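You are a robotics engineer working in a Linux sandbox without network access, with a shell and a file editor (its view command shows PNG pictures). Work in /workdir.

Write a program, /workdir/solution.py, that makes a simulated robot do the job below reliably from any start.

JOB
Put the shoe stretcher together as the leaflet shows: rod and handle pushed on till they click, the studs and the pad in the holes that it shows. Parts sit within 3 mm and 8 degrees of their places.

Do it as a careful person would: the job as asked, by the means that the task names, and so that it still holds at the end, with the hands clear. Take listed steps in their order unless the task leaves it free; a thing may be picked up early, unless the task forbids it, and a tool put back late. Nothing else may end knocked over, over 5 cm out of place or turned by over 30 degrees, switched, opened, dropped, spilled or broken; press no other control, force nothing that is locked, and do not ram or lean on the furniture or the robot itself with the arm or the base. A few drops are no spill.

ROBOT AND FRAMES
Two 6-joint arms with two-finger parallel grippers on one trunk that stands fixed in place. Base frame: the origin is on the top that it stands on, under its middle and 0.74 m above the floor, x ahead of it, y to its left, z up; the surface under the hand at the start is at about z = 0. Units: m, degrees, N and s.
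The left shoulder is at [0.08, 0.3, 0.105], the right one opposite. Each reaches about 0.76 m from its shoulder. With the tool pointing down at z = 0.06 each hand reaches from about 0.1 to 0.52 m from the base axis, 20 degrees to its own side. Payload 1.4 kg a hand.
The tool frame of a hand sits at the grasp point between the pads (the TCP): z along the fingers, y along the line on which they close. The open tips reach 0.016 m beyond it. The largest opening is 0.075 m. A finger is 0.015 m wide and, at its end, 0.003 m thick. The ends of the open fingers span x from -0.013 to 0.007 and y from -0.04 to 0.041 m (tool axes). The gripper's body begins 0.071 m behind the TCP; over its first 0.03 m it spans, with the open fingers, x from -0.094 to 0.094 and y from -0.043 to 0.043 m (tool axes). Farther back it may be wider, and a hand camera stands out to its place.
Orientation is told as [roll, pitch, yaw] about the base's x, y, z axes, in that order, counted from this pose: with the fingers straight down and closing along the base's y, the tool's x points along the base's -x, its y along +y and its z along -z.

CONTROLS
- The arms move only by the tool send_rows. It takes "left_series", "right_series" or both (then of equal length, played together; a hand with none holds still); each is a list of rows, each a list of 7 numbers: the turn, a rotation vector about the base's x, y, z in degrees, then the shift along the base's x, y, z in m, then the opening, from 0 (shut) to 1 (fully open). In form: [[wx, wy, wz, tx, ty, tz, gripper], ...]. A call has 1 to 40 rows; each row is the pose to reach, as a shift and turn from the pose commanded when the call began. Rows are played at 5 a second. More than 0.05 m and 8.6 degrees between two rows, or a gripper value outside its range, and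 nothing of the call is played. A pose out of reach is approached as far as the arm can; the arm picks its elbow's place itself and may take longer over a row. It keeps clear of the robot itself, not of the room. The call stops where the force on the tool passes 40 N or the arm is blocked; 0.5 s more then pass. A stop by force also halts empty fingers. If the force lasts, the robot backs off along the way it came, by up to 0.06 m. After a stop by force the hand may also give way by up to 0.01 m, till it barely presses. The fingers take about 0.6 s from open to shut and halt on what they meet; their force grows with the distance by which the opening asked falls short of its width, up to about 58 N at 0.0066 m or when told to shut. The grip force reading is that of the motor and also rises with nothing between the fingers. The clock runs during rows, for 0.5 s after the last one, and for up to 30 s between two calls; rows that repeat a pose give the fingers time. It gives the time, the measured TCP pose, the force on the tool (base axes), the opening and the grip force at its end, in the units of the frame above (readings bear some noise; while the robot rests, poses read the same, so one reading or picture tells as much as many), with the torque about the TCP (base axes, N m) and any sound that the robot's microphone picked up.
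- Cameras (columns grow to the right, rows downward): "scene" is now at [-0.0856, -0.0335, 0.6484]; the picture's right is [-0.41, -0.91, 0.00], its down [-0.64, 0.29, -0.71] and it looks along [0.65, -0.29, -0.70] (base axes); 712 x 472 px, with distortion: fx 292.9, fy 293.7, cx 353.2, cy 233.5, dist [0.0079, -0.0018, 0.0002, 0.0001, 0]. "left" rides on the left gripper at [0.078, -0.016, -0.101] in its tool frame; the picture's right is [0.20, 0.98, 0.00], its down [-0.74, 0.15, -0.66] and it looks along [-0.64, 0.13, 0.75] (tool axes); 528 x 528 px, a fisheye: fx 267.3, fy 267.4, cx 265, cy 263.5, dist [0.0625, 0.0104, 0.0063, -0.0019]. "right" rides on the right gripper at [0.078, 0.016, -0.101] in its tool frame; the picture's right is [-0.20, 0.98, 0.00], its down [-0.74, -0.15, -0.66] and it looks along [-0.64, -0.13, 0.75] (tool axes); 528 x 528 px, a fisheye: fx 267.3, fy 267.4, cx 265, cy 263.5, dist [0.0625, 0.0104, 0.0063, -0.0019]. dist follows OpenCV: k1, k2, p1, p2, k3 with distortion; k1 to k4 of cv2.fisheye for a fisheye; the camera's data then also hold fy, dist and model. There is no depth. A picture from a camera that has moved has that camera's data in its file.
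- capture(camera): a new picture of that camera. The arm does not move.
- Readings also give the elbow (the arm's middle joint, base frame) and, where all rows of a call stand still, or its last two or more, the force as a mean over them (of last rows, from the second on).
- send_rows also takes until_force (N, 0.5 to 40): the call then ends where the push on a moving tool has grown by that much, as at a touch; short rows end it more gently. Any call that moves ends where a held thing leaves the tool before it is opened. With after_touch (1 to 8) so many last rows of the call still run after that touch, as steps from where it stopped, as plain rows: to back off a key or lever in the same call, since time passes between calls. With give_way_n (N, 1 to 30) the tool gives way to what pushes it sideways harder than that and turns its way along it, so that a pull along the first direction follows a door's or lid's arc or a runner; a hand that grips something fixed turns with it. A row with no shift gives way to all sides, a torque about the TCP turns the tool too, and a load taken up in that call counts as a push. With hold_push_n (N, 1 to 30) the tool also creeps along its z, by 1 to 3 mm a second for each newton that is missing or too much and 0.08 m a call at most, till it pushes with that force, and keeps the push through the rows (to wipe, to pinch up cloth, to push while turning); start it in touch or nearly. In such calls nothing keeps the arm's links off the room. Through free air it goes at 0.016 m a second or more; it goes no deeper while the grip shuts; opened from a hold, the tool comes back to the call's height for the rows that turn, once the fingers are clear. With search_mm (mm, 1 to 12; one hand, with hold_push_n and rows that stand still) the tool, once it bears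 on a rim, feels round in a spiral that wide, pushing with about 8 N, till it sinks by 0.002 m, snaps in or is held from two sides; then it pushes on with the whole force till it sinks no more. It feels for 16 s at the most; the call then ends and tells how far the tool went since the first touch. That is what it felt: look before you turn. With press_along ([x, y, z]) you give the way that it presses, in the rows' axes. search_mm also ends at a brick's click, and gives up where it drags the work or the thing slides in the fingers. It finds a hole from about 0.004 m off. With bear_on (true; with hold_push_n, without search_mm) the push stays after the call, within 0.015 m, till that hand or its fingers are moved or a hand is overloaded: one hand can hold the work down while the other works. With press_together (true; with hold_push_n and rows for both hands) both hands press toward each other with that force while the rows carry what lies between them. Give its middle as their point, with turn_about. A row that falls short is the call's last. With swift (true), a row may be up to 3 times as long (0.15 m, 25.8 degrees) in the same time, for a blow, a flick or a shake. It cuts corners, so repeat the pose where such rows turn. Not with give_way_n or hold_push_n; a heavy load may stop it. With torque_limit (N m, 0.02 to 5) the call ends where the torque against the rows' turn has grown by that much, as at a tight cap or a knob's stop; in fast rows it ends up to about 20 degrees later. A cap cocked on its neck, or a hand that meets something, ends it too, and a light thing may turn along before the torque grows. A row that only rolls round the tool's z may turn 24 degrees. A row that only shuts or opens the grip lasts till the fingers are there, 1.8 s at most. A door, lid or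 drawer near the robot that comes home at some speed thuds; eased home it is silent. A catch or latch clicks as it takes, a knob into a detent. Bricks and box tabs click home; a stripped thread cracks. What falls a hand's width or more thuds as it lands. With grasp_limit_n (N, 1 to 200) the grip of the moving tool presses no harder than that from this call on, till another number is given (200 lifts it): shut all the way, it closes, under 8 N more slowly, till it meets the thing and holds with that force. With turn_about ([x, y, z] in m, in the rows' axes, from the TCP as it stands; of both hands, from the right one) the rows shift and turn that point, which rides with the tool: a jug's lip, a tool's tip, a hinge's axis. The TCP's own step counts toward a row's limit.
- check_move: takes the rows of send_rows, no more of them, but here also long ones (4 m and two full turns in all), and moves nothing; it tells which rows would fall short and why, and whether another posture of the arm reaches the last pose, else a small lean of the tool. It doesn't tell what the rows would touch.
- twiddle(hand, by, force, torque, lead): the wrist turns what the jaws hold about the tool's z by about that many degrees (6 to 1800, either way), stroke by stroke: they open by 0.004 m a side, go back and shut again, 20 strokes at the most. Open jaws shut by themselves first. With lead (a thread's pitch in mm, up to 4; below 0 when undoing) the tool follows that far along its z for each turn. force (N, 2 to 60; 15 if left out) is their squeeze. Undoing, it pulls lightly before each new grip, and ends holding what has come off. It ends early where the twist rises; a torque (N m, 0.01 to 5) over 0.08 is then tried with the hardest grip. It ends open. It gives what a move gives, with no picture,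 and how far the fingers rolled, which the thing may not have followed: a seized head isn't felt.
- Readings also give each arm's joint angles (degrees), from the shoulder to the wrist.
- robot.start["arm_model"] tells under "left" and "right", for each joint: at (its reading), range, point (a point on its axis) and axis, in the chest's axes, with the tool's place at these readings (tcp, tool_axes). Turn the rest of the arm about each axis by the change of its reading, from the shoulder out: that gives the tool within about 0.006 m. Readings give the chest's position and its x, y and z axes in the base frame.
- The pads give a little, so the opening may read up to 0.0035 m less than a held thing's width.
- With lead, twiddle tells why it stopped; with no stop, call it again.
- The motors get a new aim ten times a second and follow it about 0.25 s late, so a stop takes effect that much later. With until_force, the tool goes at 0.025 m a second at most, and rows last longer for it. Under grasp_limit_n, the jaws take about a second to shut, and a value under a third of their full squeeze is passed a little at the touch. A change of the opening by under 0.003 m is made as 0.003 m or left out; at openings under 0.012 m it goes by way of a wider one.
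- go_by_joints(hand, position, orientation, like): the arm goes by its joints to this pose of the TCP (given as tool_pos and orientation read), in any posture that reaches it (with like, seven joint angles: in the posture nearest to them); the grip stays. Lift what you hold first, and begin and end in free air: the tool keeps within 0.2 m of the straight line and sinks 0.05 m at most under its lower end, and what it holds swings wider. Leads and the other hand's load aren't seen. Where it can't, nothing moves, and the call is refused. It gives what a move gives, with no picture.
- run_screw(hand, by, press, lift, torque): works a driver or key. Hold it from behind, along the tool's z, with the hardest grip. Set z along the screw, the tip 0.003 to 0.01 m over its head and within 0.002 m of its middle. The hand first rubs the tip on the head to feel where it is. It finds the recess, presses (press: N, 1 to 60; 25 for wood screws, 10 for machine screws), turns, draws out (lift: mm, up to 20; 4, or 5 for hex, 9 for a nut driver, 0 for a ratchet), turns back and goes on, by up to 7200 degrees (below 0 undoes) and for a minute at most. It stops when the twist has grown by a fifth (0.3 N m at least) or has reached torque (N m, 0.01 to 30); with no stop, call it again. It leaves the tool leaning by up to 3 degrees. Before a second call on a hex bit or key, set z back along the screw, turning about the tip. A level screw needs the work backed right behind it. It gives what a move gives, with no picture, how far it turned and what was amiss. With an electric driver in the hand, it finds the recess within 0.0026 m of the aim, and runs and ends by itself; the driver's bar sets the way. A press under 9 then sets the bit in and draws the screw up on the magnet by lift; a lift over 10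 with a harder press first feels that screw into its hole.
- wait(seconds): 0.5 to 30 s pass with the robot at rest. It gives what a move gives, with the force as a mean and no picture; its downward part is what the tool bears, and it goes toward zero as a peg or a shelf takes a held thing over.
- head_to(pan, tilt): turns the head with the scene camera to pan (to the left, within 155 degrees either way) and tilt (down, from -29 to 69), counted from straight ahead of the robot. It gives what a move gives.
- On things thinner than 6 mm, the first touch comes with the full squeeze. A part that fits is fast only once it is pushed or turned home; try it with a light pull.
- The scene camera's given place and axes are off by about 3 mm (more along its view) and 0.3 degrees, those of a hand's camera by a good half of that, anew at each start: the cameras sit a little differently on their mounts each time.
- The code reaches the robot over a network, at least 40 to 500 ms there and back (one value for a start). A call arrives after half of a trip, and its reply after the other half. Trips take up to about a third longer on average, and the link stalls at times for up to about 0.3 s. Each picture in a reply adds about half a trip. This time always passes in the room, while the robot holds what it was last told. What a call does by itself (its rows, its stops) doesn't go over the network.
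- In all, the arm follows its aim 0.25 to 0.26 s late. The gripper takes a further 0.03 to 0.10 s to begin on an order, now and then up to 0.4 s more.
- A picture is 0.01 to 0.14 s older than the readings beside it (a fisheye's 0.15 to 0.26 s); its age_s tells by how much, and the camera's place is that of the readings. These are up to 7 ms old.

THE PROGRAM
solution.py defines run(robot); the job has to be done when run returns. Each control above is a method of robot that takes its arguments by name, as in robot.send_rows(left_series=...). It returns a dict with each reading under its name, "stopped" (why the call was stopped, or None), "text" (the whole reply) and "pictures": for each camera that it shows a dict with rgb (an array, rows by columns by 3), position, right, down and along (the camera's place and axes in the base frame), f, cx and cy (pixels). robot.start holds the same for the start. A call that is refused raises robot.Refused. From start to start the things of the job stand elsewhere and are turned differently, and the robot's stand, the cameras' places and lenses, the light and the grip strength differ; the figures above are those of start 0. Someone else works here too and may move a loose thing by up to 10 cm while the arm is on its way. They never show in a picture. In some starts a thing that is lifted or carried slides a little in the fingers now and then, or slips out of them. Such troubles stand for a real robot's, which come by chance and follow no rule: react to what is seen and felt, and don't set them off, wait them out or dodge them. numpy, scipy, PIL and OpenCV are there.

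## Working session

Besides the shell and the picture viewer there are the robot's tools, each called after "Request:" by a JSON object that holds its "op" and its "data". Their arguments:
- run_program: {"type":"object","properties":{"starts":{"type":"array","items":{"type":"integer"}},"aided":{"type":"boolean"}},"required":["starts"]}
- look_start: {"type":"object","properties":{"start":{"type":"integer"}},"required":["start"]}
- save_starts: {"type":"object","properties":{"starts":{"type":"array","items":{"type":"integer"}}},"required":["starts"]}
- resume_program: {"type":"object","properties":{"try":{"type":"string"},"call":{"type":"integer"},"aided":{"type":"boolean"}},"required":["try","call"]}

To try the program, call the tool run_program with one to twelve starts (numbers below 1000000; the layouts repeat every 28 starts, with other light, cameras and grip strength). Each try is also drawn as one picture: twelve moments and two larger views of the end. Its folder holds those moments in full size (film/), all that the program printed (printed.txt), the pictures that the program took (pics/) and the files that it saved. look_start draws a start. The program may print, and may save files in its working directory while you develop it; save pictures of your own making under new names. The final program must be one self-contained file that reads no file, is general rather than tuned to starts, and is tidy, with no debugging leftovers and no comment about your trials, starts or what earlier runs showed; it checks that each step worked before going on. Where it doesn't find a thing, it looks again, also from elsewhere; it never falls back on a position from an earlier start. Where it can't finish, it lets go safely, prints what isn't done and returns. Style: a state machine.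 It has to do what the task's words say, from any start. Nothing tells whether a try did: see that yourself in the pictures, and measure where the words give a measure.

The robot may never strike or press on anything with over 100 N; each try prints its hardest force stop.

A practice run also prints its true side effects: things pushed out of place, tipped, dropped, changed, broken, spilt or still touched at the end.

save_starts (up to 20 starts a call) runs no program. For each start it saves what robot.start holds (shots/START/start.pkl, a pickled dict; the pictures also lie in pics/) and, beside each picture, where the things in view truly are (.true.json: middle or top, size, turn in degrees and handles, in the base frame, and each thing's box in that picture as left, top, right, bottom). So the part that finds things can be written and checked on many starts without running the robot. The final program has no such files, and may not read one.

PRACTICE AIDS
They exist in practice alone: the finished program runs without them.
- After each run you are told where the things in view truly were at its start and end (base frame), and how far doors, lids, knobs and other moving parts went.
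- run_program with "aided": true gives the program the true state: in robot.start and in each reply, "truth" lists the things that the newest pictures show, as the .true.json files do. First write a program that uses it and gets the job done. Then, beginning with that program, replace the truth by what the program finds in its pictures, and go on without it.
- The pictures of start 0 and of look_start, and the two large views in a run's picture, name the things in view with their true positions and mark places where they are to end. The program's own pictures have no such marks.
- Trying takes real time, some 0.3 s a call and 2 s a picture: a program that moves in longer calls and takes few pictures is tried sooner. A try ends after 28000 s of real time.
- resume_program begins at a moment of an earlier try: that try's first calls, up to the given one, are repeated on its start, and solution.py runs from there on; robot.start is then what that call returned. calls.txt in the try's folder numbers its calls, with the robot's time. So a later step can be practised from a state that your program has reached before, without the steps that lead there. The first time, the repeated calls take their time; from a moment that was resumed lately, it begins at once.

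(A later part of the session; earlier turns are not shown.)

```bash
cd /workdir && cat dev/RESUME dev/CONF.py && wc -l src/*.py solution.py dev/hooks.py && ls runs | tail -5
```

```text
/workdir/runs/020_start6/ck144_PLAN.pkl
CONF.update(seconds=1500,setbacks=2,misses=5)
   194 src/a_geometry.py
   108 src/b2_parts.py
    86 src/b3_parts.py
    75 src/b_shapes.py
   102 src/c2_search.py
   468 src/c_vision.py
   252 src/d_motion.py
   138 src/e2_eyes.py
   217 src/e_plan.py
   422 src/f_job.py
  2201 solution.py
   137 dev/hooks.py
  4400 total
016_start6
017_start6
018_start6
019_start6
020_start6
```

```bash
cd /workdir && cat src/d_motion.py
```

```text
# ---------------------------------------------------------------- moving

OTHER = {"left": "right", "right": "left"}
JOINT_MARGIN = 2 * DEG
ROW_LENGTH, ROW_TURN = 0.035, 6.5 * DEG
TRAVEL_GAP = 0.025
MOST_LEAN = 29 * DEG  # an arm whose joint lies farther off its aim stops as blocked
MOST_BIAS = np.array([1.5, 2, 2, 4, 4, 4]) * DEG  # a joint that rests farther off is held back by something
# A joint sticks anywhere near its aim. Shaking the aim, ever less, leaves the joint in the middle.
SHAKE = np.array([0.6, 1.5, -1.3, 1.2, 1.2, 1.2]) * DEG
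FADING = [1, -0.9, 0.8, -0.7, 0.6, -0.52, 0.44, -0.36, 0.28, -0.2, 0.1, 0, 0]


class Trouble(Exception):
    """A step did not go as planned."""


class Obstacles:
    """All that an arm and its load must not touch."""

    def __init__(self, world, side, ignore=(), extra=()):
        self.world, self.side = world, side
        self.load = [(solid, world.relative(name, side)) for name in world.load(side) if name not in ignore
                     for solid in SHAPES[name] if solid.opaque]
        solids = [(solid, np.eye(4)) for solid in FIXTURES] + list(extra)
        solids += [(solid, pose) for name, solid, pose in world.placed_solids()
                   if solid.opaque and name not in (*ignore, side + " arm") and world.root(name) != side]
        self.planes = [solid.planes @ inverse(pose) - [0, 0, 0, solid.margin] for solid, pose in solids]
        self.probes = [carry(pose, solid.probes) for solid, pose in solids]
        self.margins = [solid.margin for solid, _ in solids]
        self.all_planes = np.vstack(self.planes)
        self.firsts = np.cumsum([0] + [len(planes) for planes in self.planes[:-1]])

    def solids_gap(self, solids, enough):
        """The least distance of the placed solids from the obstacles, or `enough`."""
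        centres = np.array([[*carry(pose, solid.centre), 1] for solid, pose in solids])
        least = np.maximum.reduceat(centres @ self.all_planes.T, self.firsts, axis=1)
        least -= np.array([[solid.radius + solid.margin] for solid, _ in solids])
        result = enough
        for i, j in zip(*np.nonzero(least < enough)):
            solid, pose = solids[i]
            planes = self.planes[j] @ pose
            gap = (solid.probes @ planes[:, :3].T + planes[:, 3]).max(1).min() - solid.margin
            if gap < result + solid.radius:
                inner = solid.clearance(carry(inverse(pose), self.probes[j])).min()
                result = min(result, gap, inner - solid.margin - self.margins[j])
        return result

    def gap(self, q, opening, enough=TRAVEL_GAP):
        """The least distance of the arm, its hand and its load from anything, or `enough`."""
        if joint_room(q).min() < JOINT_MARGIN:
            return -1.0
        hand = self.world.hand_at(self.side, q)
        limbs = arm_solids(self.world.true_chain(self.side, q))
        solids = [(solid, hand @ pose) for solid, pose in hand_solids(self.side, opening) + self.load]
        points = np.vstack([carry(pose, solid.corners) for solid, pose in solids])
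        own = min(solid.clearance(carry(inverse(pose), points)).min() for solid, pose in limbs[:2])
        return min(own + 0.01, self.solids_gap(solids + limbs[2:], enough))


def dense(side, corners, length=ROW_LENGTH, angle=ROW_TURN):
    """Joint angles along straight lines from corner to corner, in short steps; without the first corner."""
    path = []
    for start, end in zip(corners, corners[1:]):
        tools = [Chain(side, q).tool for q in np.linspace(start, end, 7)]
        steps = max(max(np.linalg.norm(step[3:]) / length, np.linalg.norm(step[:3]) / angle)
                    for step in map(step_between, tools, tools[1:]))
        path += list(np.linspace(start, end, 2 + int(6 * steps))[1:])
    return path


def find_route(obstacles, start, goal, opening, room, dice):
    """Corners of a way that leaves all things `room`, less only near its ends; or None."""
    side = obstacles.side
    ends = [(Chain(side, q).tool[:3, 3], obstacles.gap(q, opening) - 1.5 * MM) for q in (start, goal)]

    def is_free(corners):
        path = dense(side, corners, 0.015, 5 * DEG)[:-1]
        for i in sorted(range(len(path)), key=lambda i: i % 5):
            place = Chain(side, path[i]).tool[:3, 3]
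            need = min(room, *(gap + 0.2 * np.linalg.norm(place - end) for end, gap in ends))
            if obstacles.gap(path[i], opening, need) < need:
                return False
        return True

    def raised(q, angle):
        return q - angle * np.eye(6)[1]

    if is_free([start, goal]):
        return [start, goal]
    for first, last in ((3, 3), (6, 6), (12, 12), (0, 15), (15, 0), (22, 22)):
        corners = [start, raised(start, first * DEG), raised(goal, last * DEG), goal]
        if is_free(corners):
            return corners
    reached = [[start]], [[goal]]
    for attempt in range(300):
        near, far = reached[attempt % 2], reached[1 - attempt % 2]
        way = near[dice.integers(len(near))]
        corner = way[-1] + dice.normal(0, 18 * DEG, 6) * dice.uniform(0.2, 1.3)
        corner += dice.uniform(0, 0.4) * (far[0][0] - way[-1])
        if obstacles.gap(corner, opening) >= room and is_free([way[-1], corner]):
            near.append(way + [corner])
            for rest in sorted(far, key=lambda other: len(other) + np.abs(other[-1] - corner).sum())[:2]:
                if is_free([corner, rest[-1]]):
                    corners = near[-1] + rest[::-1]
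                    return corners[::-1] if attempt % 2 else corners
    return None


def lean_for(world, side, q, force, point):
    """By how much an arm that stays at q has to be aimed past it to exert `force` at `point`."""
    return world.true_chain(side, q).torques(force, point) / STIFFNESS


def bearable(q, lean):
    return np.abs(lean).max() <= MOST_LEAN and joint_room(q + lean).min() > 0


class Rig:
    """The robot's controls, in terms of the world model.

    An arm's command is the sum of three sets of joint angles. aim: where it is to rest. bias: what
    makes up for its sag. lean: what makes it exert a force. width: a hand's opening round its load.
    """

    def __init__(self, robot):
        self.robot, self.world = robot, World(robot.start)
        self.aim, self.command = dict(self.world.joints), dict(self.world.joints)
        self.bias = {side: np.zeros(6) for side in SIDES}
        self.lean = {side: np.zeros(6) for side in SIDES}
        self.asked_opening = {side: MAX_OPENING for side in SIDES}
        self.width = {side: 0.0 for side in SIDES}
        self.shakes = {side: 0 for side in SIDES}
        self.clicks = 0
        self.dice = np.random.default_rng(0)

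    def call(self, control, **arguments):
        try:
            reply = getattr(self.robot, control)(**arguments)
        except self.robot.Refused as refusal:
            raise Trouble(f"{control} was refused: {refusal}") from None
        if "left_tool_pos" in reply:
            self.world.take_readings(reply)
        self.clicks += any(word in str(reply.get("heard")) for word in ("snap", "click"))
        return reply

    def dropper(self):
        """The hand whose fingers have shut on nothing since they took hold, or None."""
        return next((side for side in SIDES if self.world.opening[side] < self.width[side] - 3 * MM), None)

    def rows(self, side, commands):
        start = Chain(side, self.command[side]).tool
        grip = float(np.clip(self.asked_opening[side] / MAX_OPENING, 0, 1))
        steps = [step_between(start, Chain(side, q).tool) for q in commands]
        return [[*map(float, step[:3] / DEG), *map(float, step[3:]), grip] for step in steps]

    def send(self, commands):
        """Sends equally many joint commands to both arms, in as many calls as it takes."""
        lead = max(len(dense(side, [self.command[side], commands[side][0]])) for side in SIDES)
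        commands = {side: [*np.linspace(self.command[side], way[0], lead + 1)[1:], *way[1:]] for side, way in commands.items()}
        count = 40 if max(np.ptp(way, axis=0).max() for way in commands.values()) < 50 * DEG else 22
        stopped = self.call("send_rows", **{side + "_series": self.rows(side, commands[side][:count]) for side in SIDES})["stopped"]
        self.command = {side: self.world.joints[side] if stopped else commands[side][:count][-1] for side in SIDES}
        # A fork that the toe block leaves also counts as a grip that is lost; that is no reason to stop.
        if self.dropper() or (stopped and "left the tool" not in stopped):
            for side in SIDES:
                self.lean[side] = self.lean[side] * (not stopped)
                self.aim[side] = self.command[side] - self.bias[side] - self.lean[side]
            raise Trouble(f"a move was {stopped}" if stopped else "a part has left the fingers")
        if stopped:
            count = int(re.search(r"row (\d+)", stopped).group(1)) - 1
        if count < len(commands["left"]):
            self.send({side: way[count:] for side, way in commands.items()})

    def play(self, side, path):
        """Takes an arm's aim through a path of joint angles."""
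        paths = {side: path, OTHER[side]: [self.aim[OTHER[side]]] * len(path)}
        self.aim[side] = path[-1]
        self.send({arm: [q + self.bias[arm] + self.lean[arm] for q in paths[arm]] for arm in SIDES})

    def set_opening(self, side, opening):
        self.asked_opening[side], self.width[side] = opening, 0.0
        self.play(side, [self.aim[side]] * 5)

    def exert(self, leans):
        """Changes the arms' leans little by little."""
        count = 2 + int(max(np.abs(leans[side] - self.lean[side]).max() for side in leans) / (2 * DEG))
        self.lean.update(leans)
        goals = {side: self.aim[side] + self.bias[side] + self.lean[side] for side in SIDES}
        self.send({side: [*np.linspace(self.command[side], goal, count)[1:], goal] for side, goal in goals.items()})

    def relax(self, sides=SIDES):
        leaning = [side for side in sides if self.lean[side].any()]
        if leaning:
            self.exert({side: np.zeros(6) for side in leaning})
        for side in leaning:
            self.world.loosen_arm(side, 0.3)

    def joints_for(self, side, tool):
        q = self.world.joints_for(side, tool)
        if joint_room(q).min() < JOINT_MARGIN / 2:
            raise Trouble(f"the {side} hand can't reach its goal")
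        return q

    def travel(self, side, goal):
        """Goes round all things to the joint angles `goal`."""
        world, obstacles = self.world, Obstacles(self.world, side)
        opening = world.opening[side] if self.width[side] else max(world.opening[side], self.asked_opening[side])
        for room in (TRAVEL_GAP, TRAVEL_GAP / 2, TRAVEL_GAP / 5):
            corners = find_route(obstacles, world.joints[side], goal, opening, room, self.dice)
            if corners:
                self.shakes[side] = 0
                return self.play(side, dense(side, [self.aim[side]] + corners[1:], room + 0.01) + [goal] * 3)
        raise Trouble(f"no free way for the {side} hand")

    def line(self, side, tools, step):
        """The path along which the hand goes straight from its aim to one pose after the other."""
        path = []
        for start, end in zip([self.world.hand_at(side, self.aim[side]), *tools], tools):
            way = step_between(start, end)
            count = 1 + int(max(np.linalg.norm(way[:3]) / (4 * DEG), np.linalg.norm(way[3:]) / step))
            path += [self.joints_for(side, nudged(start, way * (i + 1) / count)) for i in range(count)]
        return path

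    def move(self, side, *tools, step=0.012):
        path = self.line(side, tools, step)
        self.play(side, path + path[-1:] * 2)

    def settle(self, side, tool, strength=1.0):
        """Goes straight to a pose in free air, shakes the joints into place and learns their bias."""
        path = self.line(side, [tool], 0.012)
        self.shakes[side] = 1 if len(path) > 3 else self.shakes[side] + 1
        self.play(side, path + [path[-1] + k * strength * SHAKE for k in FADING])
        change = (self.aim[side] - self.world.joints[side]) * max(1 / self.shakes[side], 0.33)
        bias = np.clip(self.bias[side] + change, -MOST_BIAS, MOST_BIAS)
        self.aim[side], self.bias[side] = self.aim[side] + self.bias[side] - bias, bias

    def glide(self, side, *tools, step=1.5 * MM, strength=0.8):
        """Goes slowly straight through poses; the shaking keeps the joints from sticking and parts from jamming."""
        path = self.line(side, tools, step)
        shaken = [q + (-1) ** (len(path) - i) * strength * SHAKE for i, q in enumerate(path)]
        self.play(side, shaken + [path[-1] + k * strength * SHAKE for k in FADING[2:]])

    def capture(self, camera):
        picture = Picture(camera, self.call("capture", camera=camera)["pictures"][camera])
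        if camera in SIDES:
            self.world.learn_mount(picture)
        if self.world.is_known("board"):
            self.world.balance(picture)
        return picture
```

```bash
cd /workdir && cat src/f_job.py
```

```text
# ---------------------------------------------------------------- the job

ON_RACK = {"rod": shift(-0.086, -0.009, 0.0237), "spacer": shift(0.115, -0.009, 0.0262),
           "handle": shift(0.222, 0.015, 0.0252), "pad": shift(-0.2353, 0.03, 0.0237) @ UP,
           "stud1": shift(-0.1644, -0.03, 0.0237) @ UP, "stud2": shift(-0.2124, -0.03, 0.0237) @ UP,
           "stud3": shift(-0.2604, -0.03, 0.0237) @ UP}
PARKED = {"left": np.array([60, -15, 95, 75, 0, 0]) * DEG, "right": np.array([-60, -15, 95, 75, 0, 0]) * DEG}
LOOKOUTS = [(0.24, 0.06), (0.08, 0.06), (0.15, -0.1), (-0.1, -0.1), (-0.2, 0.08), (0.15, -0.22), (-0.1, -0.22)]
BEFORE_MOUTH, PROBES = 6 * MM, (12 * MM, 22 * MM)
TRIES = np.array([(0, 0), (0, 1.2), (0, -1.2), (1.2, 0), (-1.2, 0), (0, 2.4), (0, -2.4), (1.6, 1.6), (-1.6, -1.6),
                  (-1.6, 1.6), (1.6, -1.6)]) * MM  # where a mouth is felt for, beside where it is seen
HOME = 2 * MM
MOST_SETBACKS = 10


class State(enum.Enum):
    """Each state is named after the method of Job that does its work and gives the next state."""

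    SURVEY = "survey"
    CHOOSE = "choose"
    FIND = "find"
    PLAN = "plan"
    MAKE_ROOM = "make_room"
    TAKE = "take"
    PUT_DOWN = "put_down"
    LINE_UP = "line_up"
    ENGAGE = "engage"
    SEAT = "seat"
    LET_GO = "let_go"
    CHECK = "check"
    RECOVER = "recover"
    FINISH = "finish"
    GIVE_UP = "give_up"
    DONE = "done"


class Job:
    """name: the part in work. leg: its present carry. holder: the hand that backs the toe block."""

    def __init__(self, robot):
        self.rig = Rig(robot)
        self.world, self.eyes = self.rig.world, Eyes(self.rig)
        self.home, self.clicked = set(), set()
        self.name = self.leg = self.holder = self.fork = self.problem = None
        self.misses = 0
        self.setbacks = collections.Counter()

    def run(self):
        state = State.SURVEY
        while state is not State.DONE:
            state = self.step(state)

    def step(self, state):
        try:
            return getattr(self, state.value)()
        except Trouble as trouble:
            self.problem = str(trouble)
            self.setbacks[self.name] += 1
            return State.RECOVER if self.setbacks[self.name] < MOST_SETBACKS else State.GIVE_UP

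    # -- what the states share

    def look(self, side, *needed, fresh=()):
        self.eyes.look(side, fresh)
        for name in needed:
            if name in self.eyes.lost:
                raise Trouble(f"the {name} is not where it was")

    def seat_pose(self, name):
        return self.world.pose("toe") @ PARTS[name].seat

    def off_seat(self, name):
        """Where a part's mouth is, as seen from its seat: x is how far it has yet to go."""
        return carry(inverse(self.seat_pose(name)), self.world.pose(name)[:3, 3])

    def is_engaged(self, name):
        off, askew = self.off_seat(name), angle_between(self.world.pose(name)[:3, 0], self.seat_pose(name)[:3, 0])
        return -0.01 < off[0] < PARTS[name].entry - 6 * MM and np.linalg.norm(off[1:]) < 4 * MM and askew < 12 * DEG

    def goal(self, distance, aside=(0, 0)):
        """The hand's pose that holds the part a distance before its seat."""
        pose = self.seat_pose(self.name) @ shift(distance, *aside) @ self.leg.goal
        return pose @ inverse(self.world.relative(self.name, self.leg.side))

    def approach(self, side, target, tool, tolerance):
        """Brings the open hand to the pose `tool` in a thing's frame, looking at the thing on the way."""
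        rig, world = self.rig, self.world
        planned = world.pose(target) @ tool
        rig.travel(side, rig.joints_for(side, backed_off(planned, HOVER)))
        self.look(side, target)
        if not self.eyes.total(self.eyes.matches, target).confirms():
            self.eyes.lost.add(target)
        for distance in (0.035, 0.018, 0, 0, 0, 0, 0):
            goal = world.pose(target) @ tool
            if target in self.eyes.lost or np.linalg.norm(goal[:3, 3] - planned[:3, 3]) > 0.02:
                raise Trouble(f"the {target} is not where it was")
            if (np.abs(carry(inverse(goal), world.pose(side)[:3, 3])) < tolerance).all():
                return
            rig.settle(side, backed_off(goal, distance), 1.0 if distance else 0.7)
            self.look(side)
        if np.linalg.norm(carry(inverse(goal), world.pose(side)[:3, 3])) > 4 * MM:
            raise Trouble(f"the {side} hand doesn't get to the {target}")

    def view(self, point, shunned=()):
        """Looks at a point with the hand that can do so best; tells whether one can."""
        plans = [(*plan_view(self.world, side, point, shunned), side) for side in SIDES
                 if side != self.holder and not self.world.load(side)]
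        cost, joints, side = min(plans, key=lambda plan: plan[0], default=(math.inf, None, None))
        if joints is not None:
            self.rig.travel(side, joints)
            self.look(side)
        return joints is not None

    def withdraw(self, side, opening, distance=0.04):
        self.rig.set_opening(side, opening)
        self.rig.move(side, backed_off(self.world.pose(side), distance))

    def hold_toe(self, side, fork):
        """Stands a hand's fingers before the toe block's nose, unless they stand there already."""
        rig, world = self.rig, self.world
        if self.holder == side and np.linalg.norm(carry(inverse(self.fork), world.relative(side, "toe")[:3, 3])) < 0.02:
            return
        self.leave_toe()
        rig.set_opening(side, MAX_OPENING)
        self.approach(side, "toe", fork, 2.5 * MM)
        self.holder, self.fork = side, fork
        rig.set_opening(side, FORK_OPENING)
        rig.glide(side, world.pose("toe") @ shift(0.006, 0, 0) @ fork)
        world.loosen("toe", 2 * SLID)
        self.look(side, "toe")

    def leave_toe(self):
        side, self.holder = self.holder, None
        if side:
            self.rig.relax([side])
            self.rig.set_opening(side, MAX_OPENING)
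            self.rig.move(side, raised(backed_off(self.world.pose(side), 0.05), 0.02))
            self.world.loosen("toe", SLID)

    def park(self, side):
        if side == self.holder:
            self.leave_toe()
        if np.abs(self.world.joints[side] - PARKED[side]).max() > 8 * DEG:
            self.rig.travel(side, PARKED[side])

    def holder_lean(self, push):
        side, world = self.holder, self.world
        tips = carry(world.pose(side), TIP_LENGTH * EZ)
        return {side: lean_for(world, side, world.joints[side], holding_force(world.pose("toe"), push), tips)}

    def brace(self):
        """Has the fork press on the mat."""
        if self.leg.fork is not None and not self.rig.lean[self.holder].any():
            self.rig.exert(self.holder_lean(0))

    def look_at_work(self, touching=False):
        """Looks at the held part before its seat; a touch moves things and bends the arm."""
        world, side = self.world, self.leg.side
        world.loosen("toe", spread([0, 0, 0.4], [1.5, 0.5, 0]) * (1 if touching else 0.4))
        if touching:
            world.loosen("board", spread([0, 0, 0.03], [0.2, 0.2, 0]))
            world.loosen(self.name, spread(0.3, 0.1))
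            world.loosen_arm(side, 0.5)
        self.look(side, self.name, "toe", fresh=[self.name] * touching)

    def has_clicked(self):
        if self.rig.clicks:
            self.clicked.add(self.name)
        return PARTS[self.name].clicks and self.name in self.clicked

    def push(self, side, part):
        """Pushes the part home, ever harder until it clicks, with the other hand against the toe block."""
        rig, world = self.rig, self.world
        seat = self.seat_pose(self.name)
        lean = lean_for(world, side, world.joints[side], -seat[:3, 0], seat[:3, 3])
        for force in np.linspace(0, part.push, 1 + math.ceil(part.push / 3))[1:]:
            leans = {side: force * lean, **(self.holder_lean(force) if part.on_rod else {})}
            if self.has_clicked() or not all(bearable(world.joints[s], leans[s]) for s in leans):
                break
            rig.exert(leans)
        rig.relax()

    def lay(self, name):
        """Tells the model that a part has left the fingers for a level top."""
        self.world.attach(name, "board")
        self.world.loosen(name, LYING)

    # -- the states

    def survey(self):
        """Finds the board with what is on it and learns how each hand's camera truly looks."""
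        rig, world, eyes = self.rig, self.world, self.eyes
        picture = rig.capture("scene")
        board = find_board(world, picture)
        for pan in (-40, 0, 40, -80, 80):
            if board is None:
                rig.call("head_to", pan=pan, tilt=50)
                picture = rig.capture("scene")
                board = find_board(world, picture)
        if board is None:
            self.problem = "the board is nowhere to be seen"
            return State.GIVE_UP
        world.place("board", None, board, spread([0, 0, 3], [10, 10, 0]))
        world.balance(picture)
        world.place("rack", "board", shift(0, -0.09, 0), 2 * SLID)
        world.place("toe", "board", shift(-0.068, 0.04, 0.024), 3 * SLID)
        for name, pose in ON_RACK.items():
            world.place(name, "rack", pose, spread(0.7, [1, 0.5, 0.4]))
        world.fit(picture, ["board", "rack", "toe"])
        board = world.pose("board")
        attitudes = [turn(EZ * (heading(board[:3, 0]) + yaw * DEG)) for yaw in range(-12, 13, 3)]
        ranked = rank_poses(world, picture, open_view(world, picture, ()), "leaflet", attitudes,
                            grid(carry(board, [0, 0.3, -MAT_HEIGHT]), 0.08, 0.008), 0.012)
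        world.place("leaflet", None, ranked[0][1], spread([0, 0, 2], [6, 6, 0]))
        eyes.lost.add("heel")
        eyes.look("scene")
        for side in reversed(SIDES):
            joints = plan_view(world, side, carry(world.pose("toe"), [-0.06, 0, 0]))[1]
            if joints is not None:
                rig.travel(side, joints)
                self.look(side)
            self.park(side)
        return State.CHOOSE

    def choose(self):
        """Takes up the first step of the leaflet that isn't done."""
        self.name, self.leg = next((name for name in PARTS if name not in self.home), None), None
        if self.eyes.lost & {"toe", "heel", self.name}:
            return State.FIND
        return State.PLAN if self.name else State.FINISH

    def find(self):
        """Looks for a lost thing: where the scene camera suggests, where it was, then all round."""
        world, eyes = self.world, self.eyes
        name = next(name for name in ("toe", "heel", self.name) if name in eyes.lost)
        places = [floor_under(world, world.pose(name)[:3, 3])] if world.is_known(name) else []
        eyes.look("scene")
        hints = eyes.patches(name, 2)
        places = [place for _, place in hints[:1]] + places + [place for _, place in hints[1:]]
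        shunned = []
        for place in places + [carry(world.pose("board"), [*spot, 0]) for spot in LOOKOUTS] + places:
            if self.view(place, shunned):
                if name not in eyes.lost or eyes.search(name):
                    return State.CHOOSE
                shunned.append(world.camera_pose(eyes.picture)[:3, 3])
        for side in SIDES:
            self.park(side)
        raise Trouble(f"the {name} is nowhere to be seen")

    def plan(self):
        world, name = self.world, self.name
        engaged = self.is_engaged(name)
        self.leg = Planner(world, name, engaged).first_leg()
        if self.leg is None:
            self.problem = f"the {name} is out of reach"
            return State.GIVE_UP
        body = world.bodies[name]
        if engaged:
            body.local = PARTS[name].seat @ shift(self.off_seat(name)[0], 0, 0) @ self.leg.goal
        else:
            body.local = body.local @ self.leg.twin
        return State.MAKE_ROOM

    def make_room(self):
        """Has the other hand back the toe block if the part goes on the rod, else keep away."""
        side, other = self.leg.side, OTHER[self.leg.side]
        if self.holder == side:
            self.leave_toe()
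        if self.leg.fork is not None:
            if self.holder != other:
                self.park(side)
            self.hold_toe(other, self.leg.fork)
        elif self.holder != other or not PARTS[self.name].on_rod:
            self.park(other)
        return State.TAKE

    def take(self):
        rig, world, name, side, grip = self.rig, self.world, self.name, self.leg.side, self.leg.grip
        engaged = self.is_engaged(name)
        rig.set_opening(side, grip.opening(0.018))
        self.approach(side, name, grip.tool, np.array([1.8, 1.8, 1.3]) * MM)
        rig.set_opening(side, 0)
        if not -3.5 * MM < world.opening[side] - grip.width < 0.6 * MM:
            raise Trouble(f"the fingers did not close on the {name}")
        rig.width[side] = world.opening[side]
        world.attach(name, side)
        world.loosen(name, spread([4, 0.7, 4], [0.4, 2, 0.4]))
        closing = grip.tool[:3, 1]
        world.constrain(name, side, lambda pose: np.array([carry(pose, grip.point)[1] / (0.2 * MM),
                                                           *(pose[[0, 2], :3] @ closing) / (0.5 * DEG)]))
        self.misses = rig.clicks = 0
        if engaged:
            return State.SEAT
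        rig.move(side, raised(world.pose(side), 0.03), step=0.008)
        world.loosen("rack", SLID)
        world.loosen(name, spread(0.5, 0.2))
        self.look(side, name, fresh=[name])
        return State.LINE_UP if self.leg.mounts else State.PUT_DOWN

    def put_down(self):
        """Sets the part on the mat, to take it anew."""
        rig, world, name, side = self.rig, self.world, self.name, self.leg.side

        def goal(height):
            return raised(world.pose("board") @ self.leg.goal @ inverse(world.relative(name, side)), height)

        rig.travel(side, rig.joints_for(side, goal(LIFT)))
        self.look(side, name)
        rig.settle(side, goal(6 * MM))
        self.look(side, name)
        rig.glide(side, goal(-1.5 * MM))
        rig.set_opening(side, self.leg.grip.opening(0.018))
        world.place(name, "board", shift(*(world.relative(name, "board") - self.leg.goal)[:2, 3], 0) @ self.leg.goal, LYING)
        rig.move(side, backed_off(world.pose(side), HOVER))
        self.look(side)
        return State.CHOOSE

    def line_up(self):
        """Brings the part's mouth before the place where it goes on, by sight."""
        rig, name, side, part = self.rig, self.name, self.leg.side, PARTS[self.name]
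        aside = TRIES[self.misses] + [0, part.above]
        if np.linalg.norm(self.off_seat(name) - part.entry * EX) > 0.015:
            rig.travel(side, rig.joints_for(side, raised(self.goal(part.entry + 0.015), 0.015)))
            self.look(side, name, "toe")
            rig.settle(side, self.goal(part.entry + 0.012, aside))
        else:
            rig.glide(side, self.goal(part.entry + 0.006, TRIES[self.misses]), self.goal(part.entry + 0.012, aside), step=4 * MM)
        self.brace()
        self.look_at_work()
        for tolerance in np.array([0.8, 1.0, 1.3, 2]) * MM:
            rig.settle(side, self.goal(part.entry + BEFORE_MOUTH, aside))
            self.look_at_work()
            if np.linalg.norm(self.off_seat(name)[1:] - aside) < tolerance:
                break
        return State.ENGAGE

    def engage(self):
        """Feels for the mouth: the part gets some millimetres on only where it fits."""
        rig, name, side, part = self.rig, self.name, self.leg.side, PARTS[self.name]
        aside = TRIES[self.misses]
        way = [self.goal(part.entry + BEFORE_MOUTH, aside)]
        for depth in PROBES:
            rig.glide(side, *way, self.goal(part.entry - depth, aside))
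            way = []
            self.look_at_work(touching=True)
            if self.is_engaged(name):
                return State.SEAT
        self.misses = (self.misses + 1) % len(TRIES)
        if not self.misses:
            raise Trouble(f"the {name} doesn't go on")
        return State.LINE_UP

    def seat(self):
        """Slides the part along to its seat and pushes it home."""
        rig, name, side, part = self.rig, self.name, self.leg.side, PARTS[self.name]
        left = self.off_seat(name)[0]
        self.brace()
        for distance in np.linspace(left, 0, 2 + int(max(left, 0) / 0.045))[1:]:
            rig.glide(side, self.goal(distance), step=2.5 * MM)
            self.look_at_work(touching=True)
            if self.off_seat(name)[0] > distance + 0.02:
                return State.LINE_UP
        self.push(side, part)
        self.look_at_work(touching=True)
        return State.LET_GO

    def let_go(self):
        world, name, part = self.world, self.name, PARTS[self.name]
        self.rig.relax()
        left = 0 if self.has_clicked() else max(self.off_seat(name)[0], 0)
        play = np.abs(part.seat[:3, 0]) * (0 if self.has_clicked() else 3) + 0.2
        world.place(name, "toe", part.seat @ shift(left, 0, 0) @ self.leg.goal, spread([2, 0.2, 0.2], play))
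        self.withdraw(self.leg.side, self.leg.grip.opening(0.008))
        world.loosen("toe", SLID)
        return State.CHECK

    def check(self):
        """A part is home if it is seen at its seat and, where it has to, has clicked."""
        name = self.name
        self.look(self.leg.side, "toe")
        if self.eyes.matches[name].refutes():
            self.lay(name)
            self.eyes.lost.add(name)
            raise Trouble(f"the {name} is not on its seat")
        if self.off_seat(name)[0] > HOME or (PARTS[name].clicks and name not in self.clicked):
            raise Trouble(f"the {name} has not gone home")
        self.home.add(name)
        return State.CHOOSE

    def recover(self):
        """Gets both hands free and clear after a setback."""
        rig, world = self.rig, self.world
        rig.relax()
        for side in SIDES:
            for name in world.load(side):
                if side != rig.dropper() and name not in self.eyes.lost and self.setbacks[name] % 3:
                    return State.PUT_DOWN if not self.leg.mounts else State.SEAT if self.is_engaged(name) else State.LINE_UP
                self.lay(name)
                self.eyes.lost.add(name)
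            if side != self.holder and Obstacles(world, side).gap(world.joints[side], MAX_OPENING, 0.01) < 0.01:
                self.withdraw(side, min(max(world.opening[side], rig.width[side]) + 0.016, MAX_OPENING))
            elif side != self.holder and rig.asked_opening[side] == 0:
                rig.set_opening(side, MAX_OPENING)
        return State.CHOOSE if world.is_known("leaflet") else State.SURVEY

    def finish(self):
        """Clears the hands and measures once more where the parts sit."""
        self.leave_toe()
        for side in SIDES:
            self.park(side)
        print("The shoe stretcher is put together.")
        return State.DONE

    def give_up(self):
        print(f"Not done: {', '.join(name for name in PARTS if name not in self.home)} ({self.problem}).")
        return State.DONE


def run(robot):
    Job(robot).run()
```

Request:
{"op": "resume_program", "data": {"try": "020_start6", "call": 144, "aided": true}}

```text
start 6: the program ran to its end; ended at 623 s after 112 calls; force stops 0; side effects: none; picture: runs/021_start6/film.png
truly, at the start (base frame, m): stretcher toe block middle [0.351, -0.082, 0.031], turned 127.0 degrees; length spacer middle [0.45, -0.378, 0.035], turned -45.0 degrees; stretcher heel block middle [0.65, -0.306, 0.032], turned 9.0 degrees; bunion stud middle [0.156, -0.113, 0.032], turned -45.0 degrees; bunion stud middle [0.19, -0.147, 0.032], turned -45.0 degrees; bunion stud middle [0.223, -0.181, 0.032], turned -45.0 degrees; instep pad middle [0.216, -0.088, 0.032], turned -45.0 degrees; stretcher rod middle [0.344, -0.272, 0.033], turned -135.0 degrees; parts rack middle [0.361, -0.276, 0.021], turned -45.0 degrees; shoe stretcher project board middle [0.424, -0.212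, 0.005], turned -45.0 degrees; shoe stretcher leaflet middle [0.611, -0.002, 0.133], turned -45.0 degrees
truly, at the end (base frame, m): stretcher toe block middle [0.345, -0.076, 0.031], turned 132.0 degrees; length spacer middle [0.416, -0.15, 0.032], turned -47.0 degrees; stretcher heel block middle [0.45, -0.186, 0.032], turned -46.0 degrees; bunion stud middle [0.156, -0.113, 0.032], turned -45.0 degrees; bunion stud middle [0.19, -0.147, 0.032], turned -45.0 degrees; bunion stud middle [0.33, -0.035, 0.036], turned -47.0 degrees; instep pad middle [0.216, -0.088, 0.032], turned -45.0 degrees; shoe stretcher leaflet middle [0.611, -0.002, 0.133], turned -45.0 degrees; shoe stretcher project board middle [0.424, -0.212, 0.005], turned -45.0 degrees; parts rack middle [0.361, -0.275, 0.021], turned -45.0 degrees
0.3] -1.6 bias[-0.1 0.1 -0.1 -0.1 0.1 0.1]
CHOOSE handle [call 226, 721 s, clock 550]
PLAN stud1 [call 226, 721 s, clock 550]
   plan cost 0.1
      right c 0.0 g 0.0 [3.7 0.  0. ] tilt 1 q [ 47  -8 130  59   0 -57] at [-163.8 -117.6] yaw 165
      right c 0.1 g 0.0 [3.7 0.  0. ] tilt 0 q [ 50  31  82  67  -1 -53] at [-191.9   60.5] yaw 178
MAKE_ROOM stud1 [call 226, 722 s, clock 550]
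TAKE stud1 [call 230, 729 s, clock 562]
  look 103 [234] r stud1 1.00/30 | stud1 err[-1. -3.4 -0.4] toe err[0.5 -3.8 0. ] miss[-0.5 -2.5 -62.1]
  look 104 [236] r stud1 1.00/34 | stud1 err[-1. -3.6 -0.4] toe err[0.3 -3.9 0. ] miss[-1.1 -1.4 -36.5]
  look 105 [238] r spacer 0.58/24 stud1 1.00/38 | stud1 err[-1. -3.7 -0.4] toe err[0.1 -4. 0. ] miss[0.4 1.3 -17.3]
  look 106 [240] r spacer 0.46/13 stud1 0.71/42 | stud1 err[-1. -3.8 -0.4] toe err[-0. -4.1 0. ] miss[0.6 0.3 -0.4]
  look 107 [243] r stud1 0.43/23 stud2 0.47/15 | stud1 err[-0.7 -3.7 0.5] toe err[0. -4.2 0. ]
   closed 14.6 for 16.0
LINE_UP stud1 [call 243, 753 s, clock 592]
  look 108 [245] r stud1 0.42/24 | stud1 err[-0.9 -3.7 -0.6] toe err[-0.4 -3.7 0. ] off[44.2 0.4 -1.9] tilt[-0.4 0. ] toe@[-75.9 38.5] -1.6 bias[0.2 -0.2 0.6 -0.6 0.3 0.3]
  look 109 [247] r stud1 0.29/24 LOST['stud1'] | stud1 err[-0.4 -3.9 -0. ] toe err[-0.3 -3.4 0. ] off[24.8 -0.9 1.3] tilt[0.2 0.1] toe@[-75.9 38.5] -1.6 bias[0.1 -0.3 0.5 -0.6 0.2 0.1]
  TROUBLE the stud1 is not where it was
RECOVER stud1 [call 247, 762 s, clock 601]
CHOOSE stud1 [call 248, 764 s, clock 604]
FIND stud1 [call 248, 764 s, clock 604]
  look 110 [249] s board 0.67/90 LOST['stud1'] | stud1 err[-1.7 -3.6 22.9] toe err[0.5 -2.5 0. ]
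  look 111 [252] r stud1 0.00/19 LOST['stud1'] | stud1 err[-1.6 -3.7 22.9] toe err[0.7 -2.6 0. ]
  search stud1 False err[-1.6 -3.7 22.9] 112 [252] r stud1 0.00/19 LOST['stud1'] | stud1 err[-1.6 -3.7 22.9] toe err[0.7 -2.6 0. ]
  look 113 [254] r stud1 0.00/28 LOST['stud1'] | stud1 err[-1.7 -3.7 22.8] toe err[0.5 -2.6 0. ]
  search stud1 False err[-1.7 -3.7 22.8] 114 [254] r stud1 0.00/28 LOST['stud1'] | stud1 err[-1.7 -3.7 22.8] toe err[0.5 -2.6 0. ]
  look 115 [256] r LOST['stud1'] | stud1 err[13.1 175. 26.8] toe err[0.5 -2.6 0. ]
  search stud1 True err[-21.5 309. -25. ] 116 [256] r | stud1 err[-21.5 309. -25. ] toe err[0.5 -2.6 0. ]
CHOOSE stud1 [call 256, 780 s, clock 622]
PLAN stud1 [call 256, 780 s, clock 622]
   plan cost inf
GIVE_UP stud1 [call 256, 780 s, clock 622]
Not done: stud1, stud2, stud3, pad (the stud1 is out of reach).
```

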